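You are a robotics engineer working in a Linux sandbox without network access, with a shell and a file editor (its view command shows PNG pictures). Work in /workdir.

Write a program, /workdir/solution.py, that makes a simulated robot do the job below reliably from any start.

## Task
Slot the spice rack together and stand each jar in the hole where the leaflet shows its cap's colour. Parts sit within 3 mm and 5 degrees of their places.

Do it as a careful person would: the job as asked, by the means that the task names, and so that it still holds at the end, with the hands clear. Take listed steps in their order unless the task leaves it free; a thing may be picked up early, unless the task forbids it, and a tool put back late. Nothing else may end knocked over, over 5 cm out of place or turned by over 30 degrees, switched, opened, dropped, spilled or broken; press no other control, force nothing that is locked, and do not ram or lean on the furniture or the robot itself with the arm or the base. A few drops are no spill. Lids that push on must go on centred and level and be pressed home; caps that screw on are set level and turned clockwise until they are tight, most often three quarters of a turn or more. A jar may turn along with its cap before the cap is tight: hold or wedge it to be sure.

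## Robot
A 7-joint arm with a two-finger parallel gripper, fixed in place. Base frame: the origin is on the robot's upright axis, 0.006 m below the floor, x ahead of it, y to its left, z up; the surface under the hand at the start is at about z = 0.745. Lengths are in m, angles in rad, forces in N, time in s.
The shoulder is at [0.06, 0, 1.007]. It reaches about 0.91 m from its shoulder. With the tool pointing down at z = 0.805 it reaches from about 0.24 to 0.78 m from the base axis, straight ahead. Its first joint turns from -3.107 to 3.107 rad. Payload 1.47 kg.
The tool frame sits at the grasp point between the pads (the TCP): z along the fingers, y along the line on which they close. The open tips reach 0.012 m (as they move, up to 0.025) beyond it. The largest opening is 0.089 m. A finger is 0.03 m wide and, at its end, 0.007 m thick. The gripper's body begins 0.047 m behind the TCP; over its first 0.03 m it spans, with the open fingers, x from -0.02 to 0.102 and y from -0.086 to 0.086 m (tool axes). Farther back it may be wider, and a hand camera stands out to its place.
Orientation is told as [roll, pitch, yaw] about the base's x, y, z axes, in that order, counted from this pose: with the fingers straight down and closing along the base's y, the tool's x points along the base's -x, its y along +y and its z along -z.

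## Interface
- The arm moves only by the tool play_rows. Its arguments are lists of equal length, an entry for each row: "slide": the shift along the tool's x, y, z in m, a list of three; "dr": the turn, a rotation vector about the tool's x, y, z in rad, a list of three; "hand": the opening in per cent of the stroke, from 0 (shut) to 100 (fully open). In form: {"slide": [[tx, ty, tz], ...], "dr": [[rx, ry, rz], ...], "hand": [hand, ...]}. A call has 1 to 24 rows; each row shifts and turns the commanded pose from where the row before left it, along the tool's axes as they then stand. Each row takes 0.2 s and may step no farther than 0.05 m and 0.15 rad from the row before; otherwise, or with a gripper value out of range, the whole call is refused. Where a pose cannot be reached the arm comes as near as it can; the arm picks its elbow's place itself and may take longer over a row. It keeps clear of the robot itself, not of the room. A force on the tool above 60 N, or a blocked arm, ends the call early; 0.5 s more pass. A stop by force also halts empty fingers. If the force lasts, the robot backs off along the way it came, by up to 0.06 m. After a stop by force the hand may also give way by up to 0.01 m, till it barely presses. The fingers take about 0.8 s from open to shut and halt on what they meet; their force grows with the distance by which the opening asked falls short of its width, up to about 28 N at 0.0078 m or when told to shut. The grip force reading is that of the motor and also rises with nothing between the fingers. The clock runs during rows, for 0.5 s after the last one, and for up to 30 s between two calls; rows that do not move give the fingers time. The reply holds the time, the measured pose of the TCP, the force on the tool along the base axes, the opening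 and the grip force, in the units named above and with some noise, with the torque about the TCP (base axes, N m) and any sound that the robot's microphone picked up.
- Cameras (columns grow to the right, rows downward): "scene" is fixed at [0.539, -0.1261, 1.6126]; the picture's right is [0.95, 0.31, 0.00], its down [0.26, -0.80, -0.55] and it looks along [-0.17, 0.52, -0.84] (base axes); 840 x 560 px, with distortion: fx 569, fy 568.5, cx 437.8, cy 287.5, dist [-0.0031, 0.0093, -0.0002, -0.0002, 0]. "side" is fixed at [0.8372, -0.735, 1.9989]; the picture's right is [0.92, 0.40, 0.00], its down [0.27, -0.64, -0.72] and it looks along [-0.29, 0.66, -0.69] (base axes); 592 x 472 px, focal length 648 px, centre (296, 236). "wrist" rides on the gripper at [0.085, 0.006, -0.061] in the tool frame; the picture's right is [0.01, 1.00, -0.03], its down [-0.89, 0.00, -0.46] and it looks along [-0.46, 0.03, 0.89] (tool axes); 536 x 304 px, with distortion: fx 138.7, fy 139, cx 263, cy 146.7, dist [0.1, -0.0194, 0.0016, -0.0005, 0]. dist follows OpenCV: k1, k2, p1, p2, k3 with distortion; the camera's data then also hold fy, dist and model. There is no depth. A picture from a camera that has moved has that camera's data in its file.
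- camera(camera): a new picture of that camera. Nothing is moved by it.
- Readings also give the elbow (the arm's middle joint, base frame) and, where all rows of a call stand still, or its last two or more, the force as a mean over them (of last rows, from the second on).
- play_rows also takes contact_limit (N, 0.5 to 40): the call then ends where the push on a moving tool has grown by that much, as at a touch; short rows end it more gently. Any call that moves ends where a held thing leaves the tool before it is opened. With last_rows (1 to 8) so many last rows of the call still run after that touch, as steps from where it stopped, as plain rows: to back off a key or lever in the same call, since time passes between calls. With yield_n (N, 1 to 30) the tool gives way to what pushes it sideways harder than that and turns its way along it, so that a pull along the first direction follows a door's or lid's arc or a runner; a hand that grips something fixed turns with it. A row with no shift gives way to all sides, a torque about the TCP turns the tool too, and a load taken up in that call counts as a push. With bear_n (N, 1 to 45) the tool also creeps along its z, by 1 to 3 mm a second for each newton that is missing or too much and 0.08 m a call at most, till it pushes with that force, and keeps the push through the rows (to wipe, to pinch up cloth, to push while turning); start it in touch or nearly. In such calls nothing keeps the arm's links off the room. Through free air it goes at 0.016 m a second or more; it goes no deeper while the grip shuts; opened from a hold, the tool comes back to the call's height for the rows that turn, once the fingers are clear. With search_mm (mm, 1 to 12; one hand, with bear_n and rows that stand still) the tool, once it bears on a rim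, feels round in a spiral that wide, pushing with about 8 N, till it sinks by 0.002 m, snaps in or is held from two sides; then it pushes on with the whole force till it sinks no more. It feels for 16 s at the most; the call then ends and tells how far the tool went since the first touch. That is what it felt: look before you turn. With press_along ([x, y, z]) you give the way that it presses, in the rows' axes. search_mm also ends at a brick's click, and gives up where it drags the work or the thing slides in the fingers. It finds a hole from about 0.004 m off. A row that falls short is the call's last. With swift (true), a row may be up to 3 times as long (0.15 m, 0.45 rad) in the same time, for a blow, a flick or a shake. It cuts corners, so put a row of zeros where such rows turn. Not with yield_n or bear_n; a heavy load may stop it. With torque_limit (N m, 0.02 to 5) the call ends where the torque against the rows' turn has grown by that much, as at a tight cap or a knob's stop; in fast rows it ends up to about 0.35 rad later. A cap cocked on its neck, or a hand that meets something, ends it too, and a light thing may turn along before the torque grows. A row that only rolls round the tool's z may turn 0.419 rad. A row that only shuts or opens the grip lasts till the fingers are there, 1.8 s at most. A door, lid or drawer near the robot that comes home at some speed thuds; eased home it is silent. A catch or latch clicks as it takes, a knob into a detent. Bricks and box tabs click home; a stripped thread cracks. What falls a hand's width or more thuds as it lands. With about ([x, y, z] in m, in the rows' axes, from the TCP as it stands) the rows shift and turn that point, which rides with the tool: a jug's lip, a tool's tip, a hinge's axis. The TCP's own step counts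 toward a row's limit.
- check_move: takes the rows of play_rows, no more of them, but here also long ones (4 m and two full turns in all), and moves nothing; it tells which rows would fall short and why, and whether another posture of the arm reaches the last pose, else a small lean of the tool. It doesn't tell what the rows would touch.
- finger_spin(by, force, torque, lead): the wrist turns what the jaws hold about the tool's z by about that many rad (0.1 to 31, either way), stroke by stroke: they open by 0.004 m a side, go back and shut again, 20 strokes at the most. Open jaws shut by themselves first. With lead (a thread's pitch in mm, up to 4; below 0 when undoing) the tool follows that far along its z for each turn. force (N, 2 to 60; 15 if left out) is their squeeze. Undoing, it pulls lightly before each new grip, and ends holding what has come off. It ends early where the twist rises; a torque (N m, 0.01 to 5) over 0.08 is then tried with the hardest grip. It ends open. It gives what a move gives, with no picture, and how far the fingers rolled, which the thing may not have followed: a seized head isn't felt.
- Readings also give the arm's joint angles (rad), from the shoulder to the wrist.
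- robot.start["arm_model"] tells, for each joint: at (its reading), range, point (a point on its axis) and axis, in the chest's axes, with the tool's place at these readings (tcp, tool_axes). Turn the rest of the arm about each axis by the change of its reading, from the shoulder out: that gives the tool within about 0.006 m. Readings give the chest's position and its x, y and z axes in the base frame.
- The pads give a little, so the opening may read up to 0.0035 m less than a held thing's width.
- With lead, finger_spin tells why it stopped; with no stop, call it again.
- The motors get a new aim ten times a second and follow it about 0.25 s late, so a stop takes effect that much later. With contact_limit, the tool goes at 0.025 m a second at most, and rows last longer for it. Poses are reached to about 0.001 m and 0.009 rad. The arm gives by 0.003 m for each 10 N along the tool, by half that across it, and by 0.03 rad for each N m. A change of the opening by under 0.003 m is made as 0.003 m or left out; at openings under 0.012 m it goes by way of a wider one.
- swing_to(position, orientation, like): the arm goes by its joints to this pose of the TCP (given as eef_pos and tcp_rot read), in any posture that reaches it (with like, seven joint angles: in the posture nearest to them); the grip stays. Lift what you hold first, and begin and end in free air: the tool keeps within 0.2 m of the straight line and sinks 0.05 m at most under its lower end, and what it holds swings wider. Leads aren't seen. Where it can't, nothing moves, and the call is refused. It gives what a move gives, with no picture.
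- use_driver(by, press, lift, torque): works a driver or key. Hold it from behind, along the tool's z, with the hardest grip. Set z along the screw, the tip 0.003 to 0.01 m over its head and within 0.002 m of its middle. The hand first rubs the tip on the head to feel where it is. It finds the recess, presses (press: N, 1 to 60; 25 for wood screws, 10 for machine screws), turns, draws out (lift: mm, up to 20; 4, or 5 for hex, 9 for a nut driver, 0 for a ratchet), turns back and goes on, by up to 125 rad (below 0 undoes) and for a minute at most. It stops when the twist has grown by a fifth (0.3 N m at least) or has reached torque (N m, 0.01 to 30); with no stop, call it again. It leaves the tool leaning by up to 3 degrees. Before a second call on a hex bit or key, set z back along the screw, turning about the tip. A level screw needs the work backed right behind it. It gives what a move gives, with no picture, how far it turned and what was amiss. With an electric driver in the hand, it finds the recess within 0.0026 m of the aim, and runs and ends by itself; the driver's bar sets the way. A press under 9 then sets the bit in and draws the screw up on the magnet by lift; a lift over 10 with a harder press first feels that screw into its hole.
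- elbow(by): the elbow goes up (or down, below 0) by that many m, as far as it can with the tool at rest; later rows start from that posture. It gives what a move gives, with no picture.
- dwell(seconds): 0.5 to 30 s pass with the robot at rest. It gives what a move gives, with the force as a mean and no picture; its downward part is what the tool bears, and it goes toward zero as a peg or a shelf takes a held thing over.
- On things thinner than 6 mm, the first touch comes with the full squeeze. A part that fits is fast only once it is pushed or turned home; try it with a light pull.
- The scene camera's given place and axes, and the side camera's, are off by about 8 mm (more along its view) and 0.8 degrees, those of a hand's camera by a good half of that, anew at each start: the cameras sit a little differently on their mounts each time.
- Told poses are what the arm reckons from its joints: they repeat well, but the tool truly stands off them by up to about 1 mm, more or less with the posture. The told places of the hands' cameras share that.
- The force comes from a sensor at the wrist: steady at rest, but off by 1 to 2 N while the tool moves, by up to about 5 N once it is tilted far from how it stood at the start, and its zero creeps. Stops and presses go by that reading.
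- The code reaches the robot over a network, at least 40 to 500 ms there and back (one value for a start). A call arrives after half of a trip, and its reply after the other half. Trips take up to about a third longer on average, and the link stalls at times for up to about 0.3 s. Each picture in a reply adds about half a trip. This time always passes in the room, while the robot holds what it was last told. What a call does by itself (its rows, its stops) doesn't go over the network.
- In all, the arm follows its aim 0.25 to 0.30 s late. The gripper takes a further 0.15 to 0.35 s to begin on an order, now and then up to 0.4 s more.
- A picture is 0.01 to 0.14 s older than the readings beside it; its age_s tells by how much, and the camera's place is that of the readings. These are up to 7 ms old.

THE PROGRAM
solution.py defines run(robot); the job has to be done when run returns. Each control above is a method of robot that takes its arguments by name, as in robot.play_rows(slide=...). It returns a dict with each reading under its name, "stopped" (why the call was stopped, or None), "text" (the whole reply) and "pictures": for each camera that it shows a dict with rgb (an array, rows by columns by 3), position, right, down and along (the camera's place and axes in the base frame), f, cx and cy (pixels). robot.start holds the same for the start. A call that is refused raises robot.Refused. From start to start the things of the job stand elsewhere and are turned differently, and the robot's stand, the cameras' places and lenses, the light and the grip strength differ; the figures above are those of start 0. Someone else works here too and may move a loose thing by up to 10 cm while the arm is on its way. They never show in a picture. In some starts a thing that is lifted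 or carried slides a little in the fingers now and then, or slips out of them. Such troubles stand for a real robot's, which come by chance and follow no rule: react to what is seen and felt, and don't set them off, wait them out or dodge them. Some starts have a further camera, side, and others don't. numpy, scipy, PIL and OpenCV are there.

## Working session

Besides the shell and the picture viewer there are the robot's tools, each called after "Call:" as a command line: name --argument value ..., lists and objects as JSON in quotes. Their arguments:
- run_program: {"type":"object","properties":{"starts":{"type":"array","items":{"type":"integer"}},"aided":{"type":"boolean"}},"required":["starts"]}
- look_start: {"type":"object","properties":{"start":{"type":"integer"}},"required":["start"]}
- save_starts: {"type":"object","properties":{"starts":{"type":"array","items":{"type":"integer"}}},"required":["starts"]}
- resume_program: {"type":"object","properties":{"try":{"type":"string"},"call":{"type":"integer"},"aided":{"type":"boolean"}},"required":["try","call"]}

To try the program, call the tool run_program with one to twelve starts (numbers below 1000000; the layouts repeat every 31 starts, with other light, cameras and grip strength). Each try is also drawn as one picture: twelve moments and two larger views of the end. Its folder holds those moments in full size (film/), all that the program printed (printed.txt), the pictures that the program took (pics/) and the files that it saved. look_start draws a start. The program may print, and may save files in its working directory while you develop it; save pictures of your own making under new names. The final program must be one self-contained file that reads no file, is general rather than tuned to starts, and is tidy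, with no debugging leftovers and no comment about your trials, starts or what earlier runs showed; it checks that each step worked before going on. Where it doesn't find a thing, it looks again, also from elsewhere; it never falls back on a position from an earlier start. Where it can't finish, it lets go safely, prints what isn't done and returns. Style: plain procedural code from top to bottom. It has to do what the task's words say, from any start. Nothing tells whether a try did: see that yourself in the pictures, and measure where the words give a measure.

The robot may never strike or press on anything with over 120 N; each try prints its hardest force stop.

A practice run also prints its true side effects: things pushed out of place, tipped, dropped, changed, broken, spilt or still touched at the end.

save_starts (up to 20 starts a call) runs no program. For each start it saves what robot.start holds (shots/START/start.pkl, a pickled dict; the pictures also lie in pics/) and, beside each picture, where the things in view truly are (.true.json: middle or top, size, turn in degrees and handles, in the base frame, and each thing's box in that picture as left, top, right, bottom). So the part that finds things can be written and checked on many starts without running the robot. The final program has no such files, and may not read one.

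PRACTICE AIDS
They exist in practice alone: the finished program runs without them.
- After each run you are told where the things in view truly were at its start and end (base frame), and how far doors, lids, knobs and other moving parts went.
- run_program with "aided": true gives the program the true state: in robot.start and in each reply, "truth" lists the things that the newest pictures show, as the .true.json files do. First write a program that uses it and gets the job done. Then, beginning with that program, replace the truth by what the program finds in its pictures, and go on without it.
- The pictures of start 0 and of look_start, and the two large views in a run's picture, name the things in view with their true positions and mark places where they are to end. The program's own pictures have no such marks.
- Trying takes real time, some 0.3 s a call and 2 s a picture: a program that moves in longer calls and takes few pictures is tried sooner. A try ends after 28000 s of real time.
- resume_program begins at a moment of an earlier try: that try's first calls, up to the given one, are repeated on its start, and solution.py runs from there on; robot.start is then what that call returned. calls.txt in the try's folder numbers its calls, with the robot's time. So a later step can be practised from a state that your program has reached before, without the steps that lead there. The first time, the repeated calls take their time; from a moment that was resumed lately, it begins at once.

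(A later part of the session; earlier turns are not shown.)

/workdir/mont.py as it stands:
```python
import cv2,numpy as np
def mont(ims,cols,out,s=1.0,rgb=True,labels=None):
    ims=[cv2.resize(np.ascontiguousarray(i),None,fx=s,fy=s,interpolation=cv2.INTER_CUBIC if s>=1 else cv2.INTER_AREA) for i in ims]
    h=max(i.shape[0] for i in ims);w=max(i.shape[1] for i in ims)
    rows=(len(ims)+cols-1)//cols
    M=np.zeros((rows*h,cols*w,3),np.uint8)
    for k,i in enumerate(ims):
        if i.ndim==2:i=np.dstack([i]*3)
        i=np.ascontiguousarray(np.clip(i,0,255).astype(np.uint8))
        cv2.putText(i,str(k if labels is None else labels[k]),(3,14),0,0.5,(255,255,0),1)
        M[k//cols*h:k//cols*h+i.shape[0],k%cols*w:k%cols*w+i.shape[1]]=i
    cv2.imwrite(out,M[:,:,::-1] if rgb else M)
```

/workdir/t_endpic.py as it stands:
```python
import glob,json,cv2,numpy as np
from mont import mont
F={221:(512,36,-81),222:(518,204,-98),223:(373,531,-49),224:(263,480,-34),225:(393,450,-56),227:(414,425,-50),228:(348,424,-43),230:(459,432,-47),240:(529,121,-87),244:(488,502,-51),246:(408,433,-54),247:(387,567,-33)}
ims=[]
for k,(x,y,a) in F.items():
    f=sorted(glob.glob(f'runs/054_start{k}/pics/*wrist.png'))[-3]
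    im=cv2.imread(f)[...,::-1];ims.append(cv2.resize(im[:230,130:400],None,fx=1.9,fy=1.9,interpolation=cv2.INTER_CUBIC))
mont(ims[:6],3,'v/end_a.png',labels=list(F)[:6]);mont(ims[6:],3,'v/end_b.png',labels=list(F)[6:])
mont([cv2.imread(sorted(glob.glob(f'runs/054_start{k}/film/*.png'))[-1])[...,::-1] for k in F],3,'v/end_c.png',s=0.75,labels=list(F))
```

View /workdir/v/end_a.png

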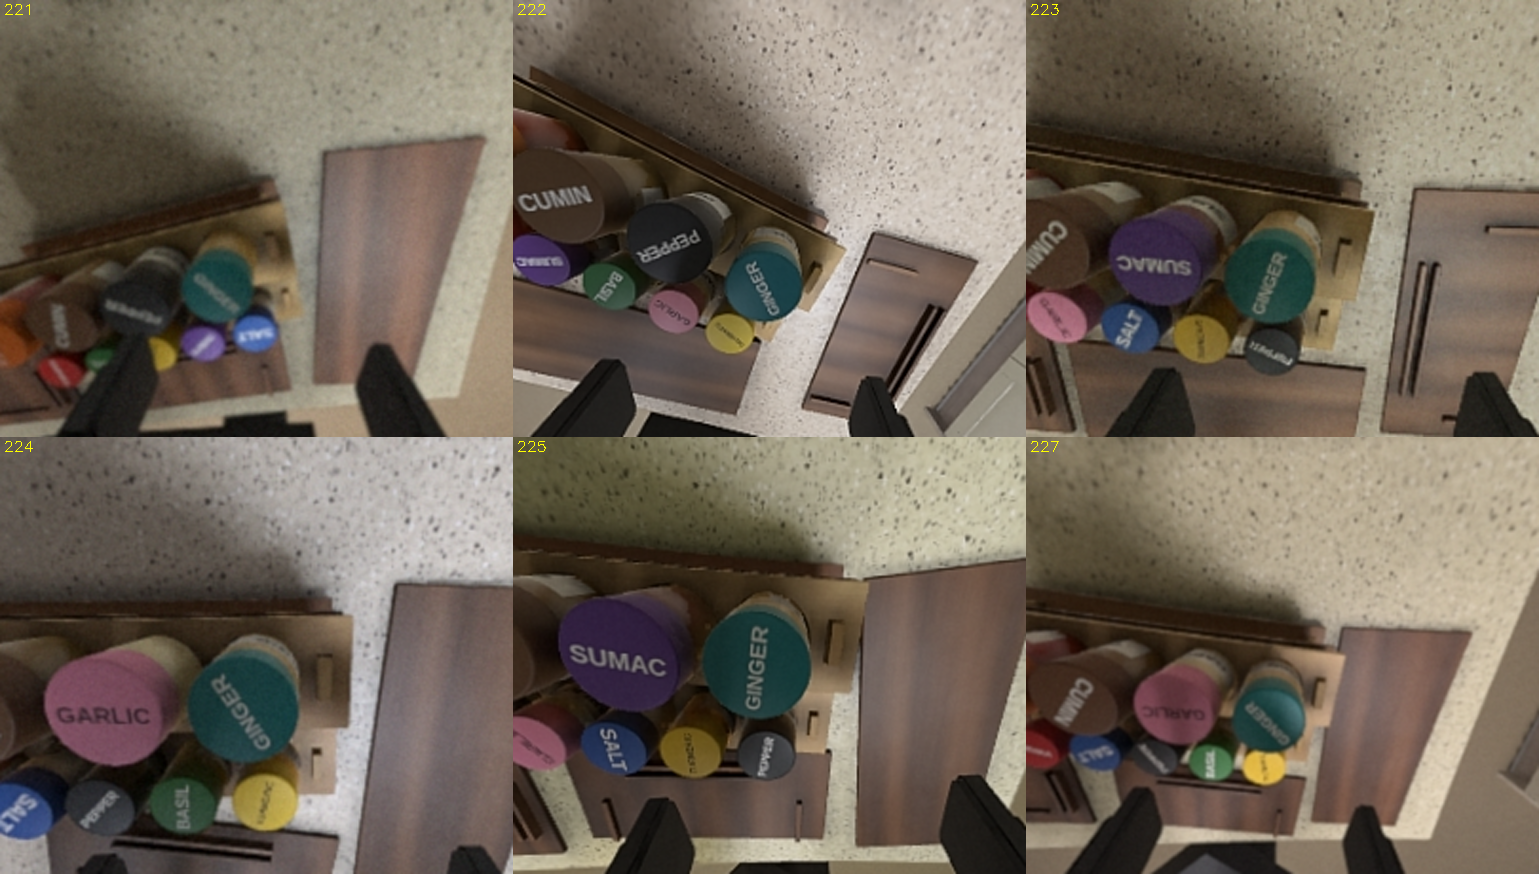

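View /workdir/v/end_b.png

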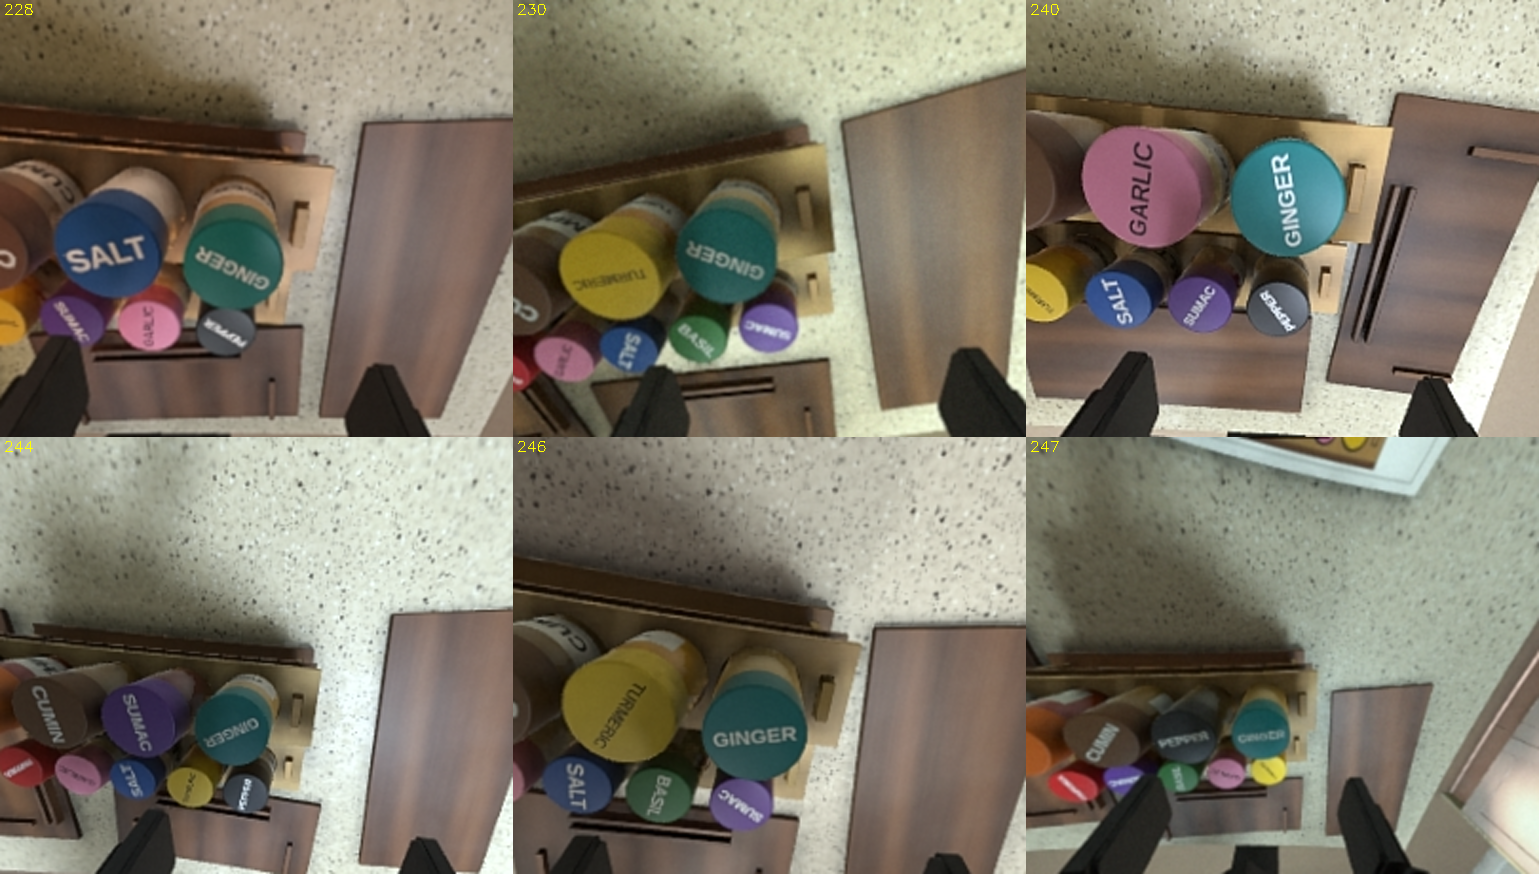

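View /workdir/v/end_c.png

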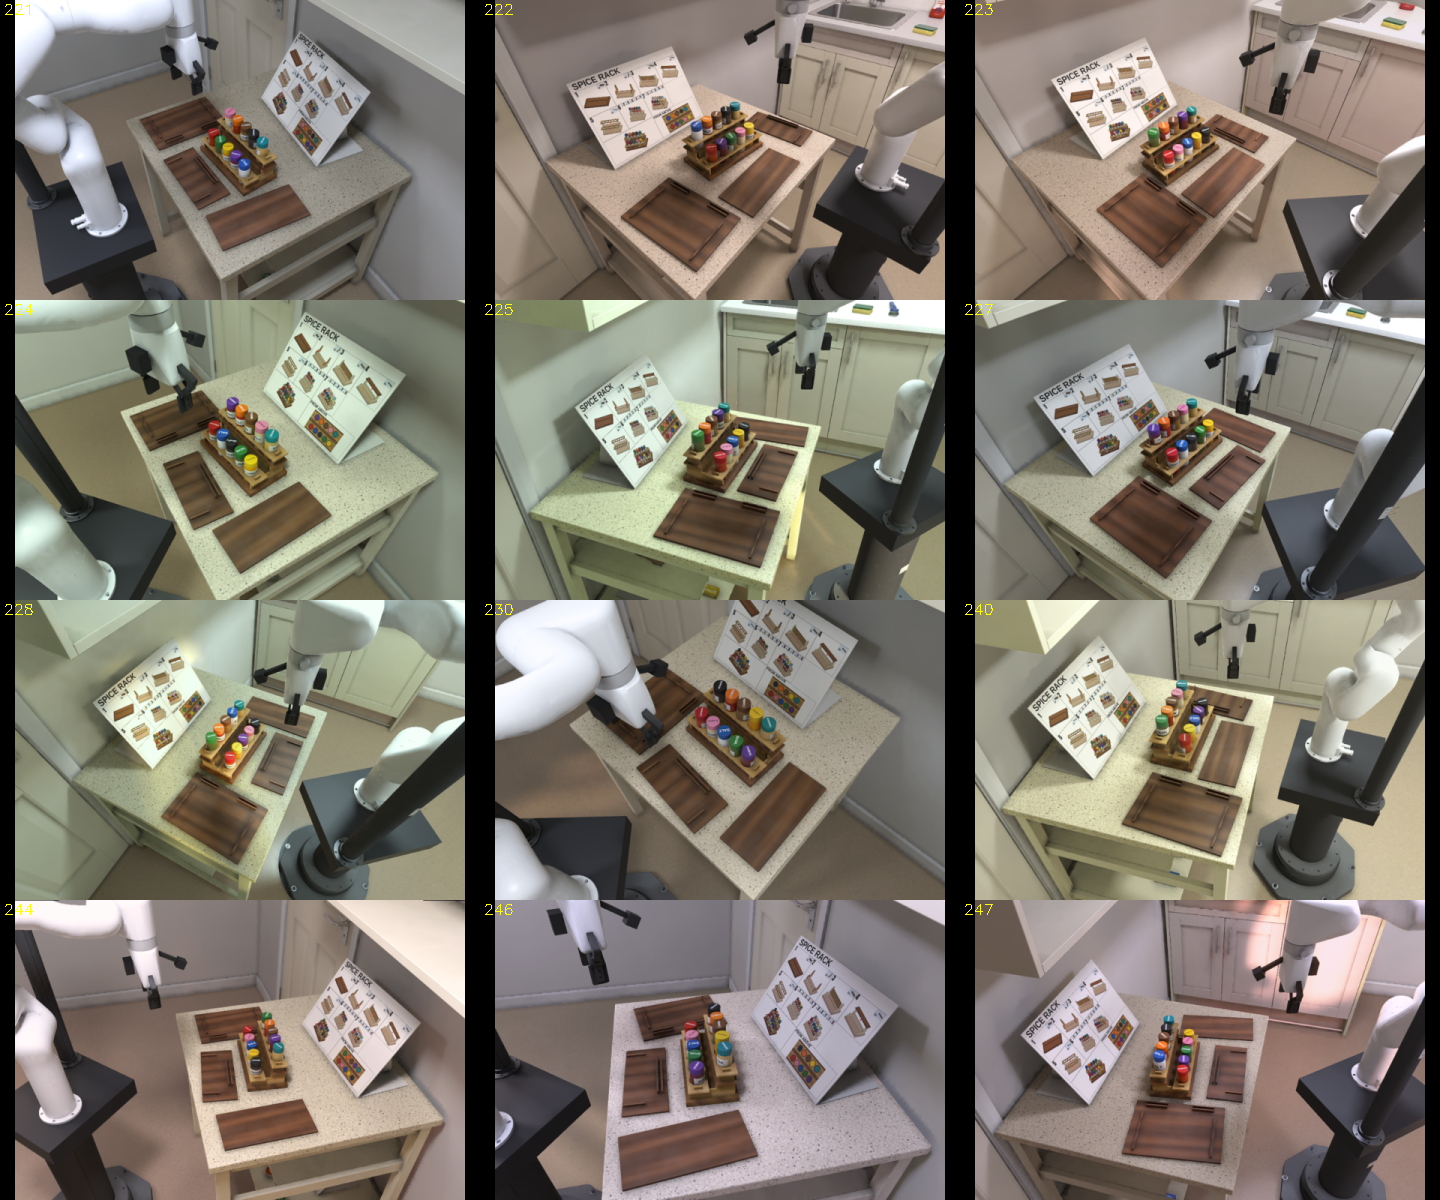

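```bash
cd /workdir && cat >> t_endpic.py <<'EOF'
C=[(270,145),(720,135),(1180,135),(280,440),(715,440),(1175,440),(205,740),(760,725),(1170,725),(305,1060),(755,1055),(1145,1055)]
ims=[]
for i,(k,(x,y)) in enumerate(zip(F,C)):
    im=cv2.imread(sorted(glob.glob(f'runs/054_start{k}/pics/*scene.png'))[-1])[...,::-1];s=im.shape[0]/300
    x=(x-480*(i%3)-15)*s;y=(y-300*(i//3))*s
    ims.append(cv2.resize(im[int(y-55*s):int(y+55*s),int(x-80*s):int(x+80*s)],(560,385),interpolation=cv2.INTER_CUBIC))
mont(ims,3,'v/end_d.png',labels=list(F))
EOF
python3 t_endpic.py; head -40 runs/054_start240/calls.txt | tr '\n' ';'; echo; awk '$4=="camera"{printf "%s ", $1}' runs/054_start240/calls.txt; echo; ls runs/054_start240/pics | grep png | sed 's/.png//; s/_wrist/w/; s/_scene/S/' | tr '\n' ' '
```

```text
1 3.3 s play_rows;2 4.6 s play_rows;3 10.6 s swing_to;4 15.5 s play_rows;5 17.3 s swing_to;6 17.4 s camera;7 26.7 s camera;8 32.3 s play_rows;9 34.1 s play_rows;10 34.2 s camera;11 38.2 s play_rows;12 38.3 s camera;13 41.7 s play_rows;14 41.8 s camera;15 46.1 s play_rows;16 46.3 s camera;17 48.8 s play_rows;18 48.9 s camera;19 52.7 s play_rows;20 52.8 s camera;21 56.1 s play_rows;22 56.3 s camera;23 60.2 s play_rows;24 60.4 s camera;25 89.2 s play_rows;26 90.3 s elbow;27 90.5 s camera;28 93.6 s play_rows;29 94.6 s elbow;30 94.7 s camera;31 99.0 s play_rows;32 99.2 s camera;33 103.2 s play_rows;34 103.3 s camera;35 139.6 s play_rows;36 141.1 s play_rows;37 141.2 s camera;38 141.4 s camera;39 145.8 s play_rows;40 145.9 s camera;
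6 7 10 12 14 16 18 20 22 24 27 30 32 34 37 38 40 41 46 48 49 58 60 61 64 65 67 68 73 75 76 85 87 88 90 91 93 94 98 100 101 110 112 113 115 116 118 119 123 124 127 128 131 132 135 136 139 140 145 147 148 150 151 153 154 158 159 162 163 166 167 172 174 175 177 178 180 181 185 186 189 190 193 194 199 201 202 204 205 207 208 212 213 219 220 223 224 226 227 232 233 239 240 242 243 245 246 250 251 257 258 260 261 263 264 268 269 275 276 278 279 281 282 286 287 293 294 296 297 299 300 306 307 313 314 317 318 320 321 325 326 332 333 335 336 338 339 345 347 349 351 353 355 356 358 359 364 365 371 372 375 376 378 379 383 384 390 391 393 394 396 397 402 403 409 410 413 415 416 418 421 
000S 000_side 000w 008S 009S 013w 016w 018w 021w 023w 026w 028w 031w 035w 039w 041w 044w 048w 049S 051w 052S 058S 060w 061S 071w 074w 075S 078w 079S 081w 082S 088S 090w 091S 101w 103w 104S 106w 107S 109w 110S 114S 116w 117S 127w 129w 130S 132w 133S 135w 136S 140w 141S 144w 145S 148w 149S 152w 153S 156w 157S 162w 164w 165S 167w 168S 170w 171S 175w 176S 179w 180S 183w 184S 189w 191w 192S 194w 195S 197w 198S 202w 203S 206w 207S 210w 211S 216w 218w 219S 221w 222S 224w 225S 229w 230S 236w 237S 240w 241S 243w 244S 249w 250S 256w 257S 259w 260S 262w 263S 267w 268S 274w 275S 277w 278S 280w 281S 285w 286S 292w 293S 295w 296S 298w 299S 303w 304S 310w 311S 313w 314S 316w 317S 323w 324S 330w 331S 334w 335S 337w 338S 342w 343S 349w 350S 352w 353S 355w 356S 362S 364w 366w 368w 370w 373w 374S 376w 377S 382w 383S 389w 390S 393w 394S 396w 397S 401w 402S 408w 409S 411w 412S 414w 415S 420w 421S 427w 428S 431w 433w 434S 436w 439w 
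```

View /workdir/v/end_d.png

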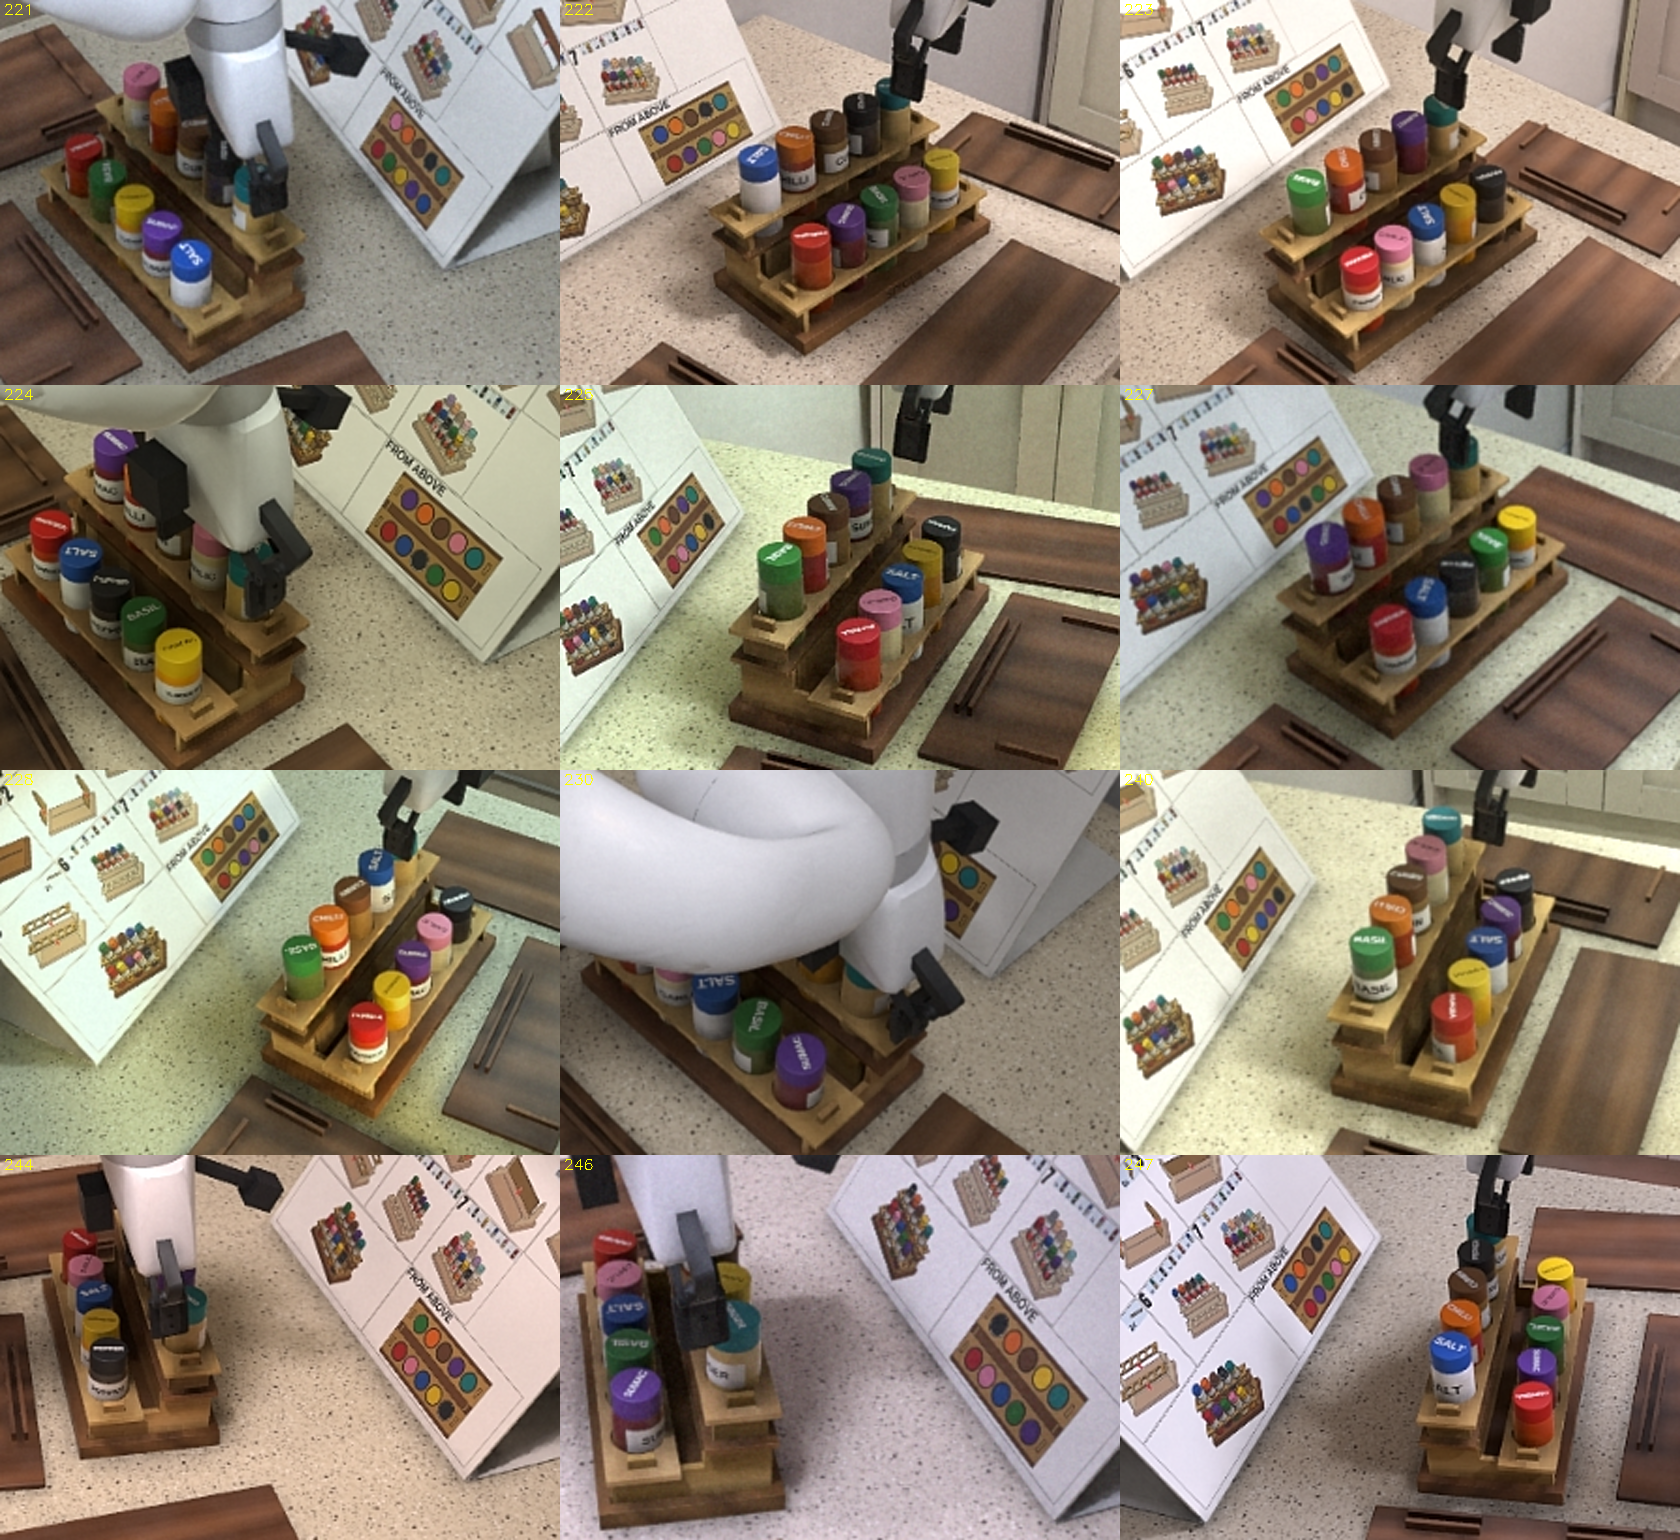

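```bash
cd /workdir && cmp solution.py final_053.py && echo same && python3 -m py_compile solution.py && echo compiles && wc -l solution.py && grep -nE "truth|pickle|open\(|imwrite|imread|np\.load|np\.save" solution.py | head
```

```text
same
compiles
1943 solution.py
```

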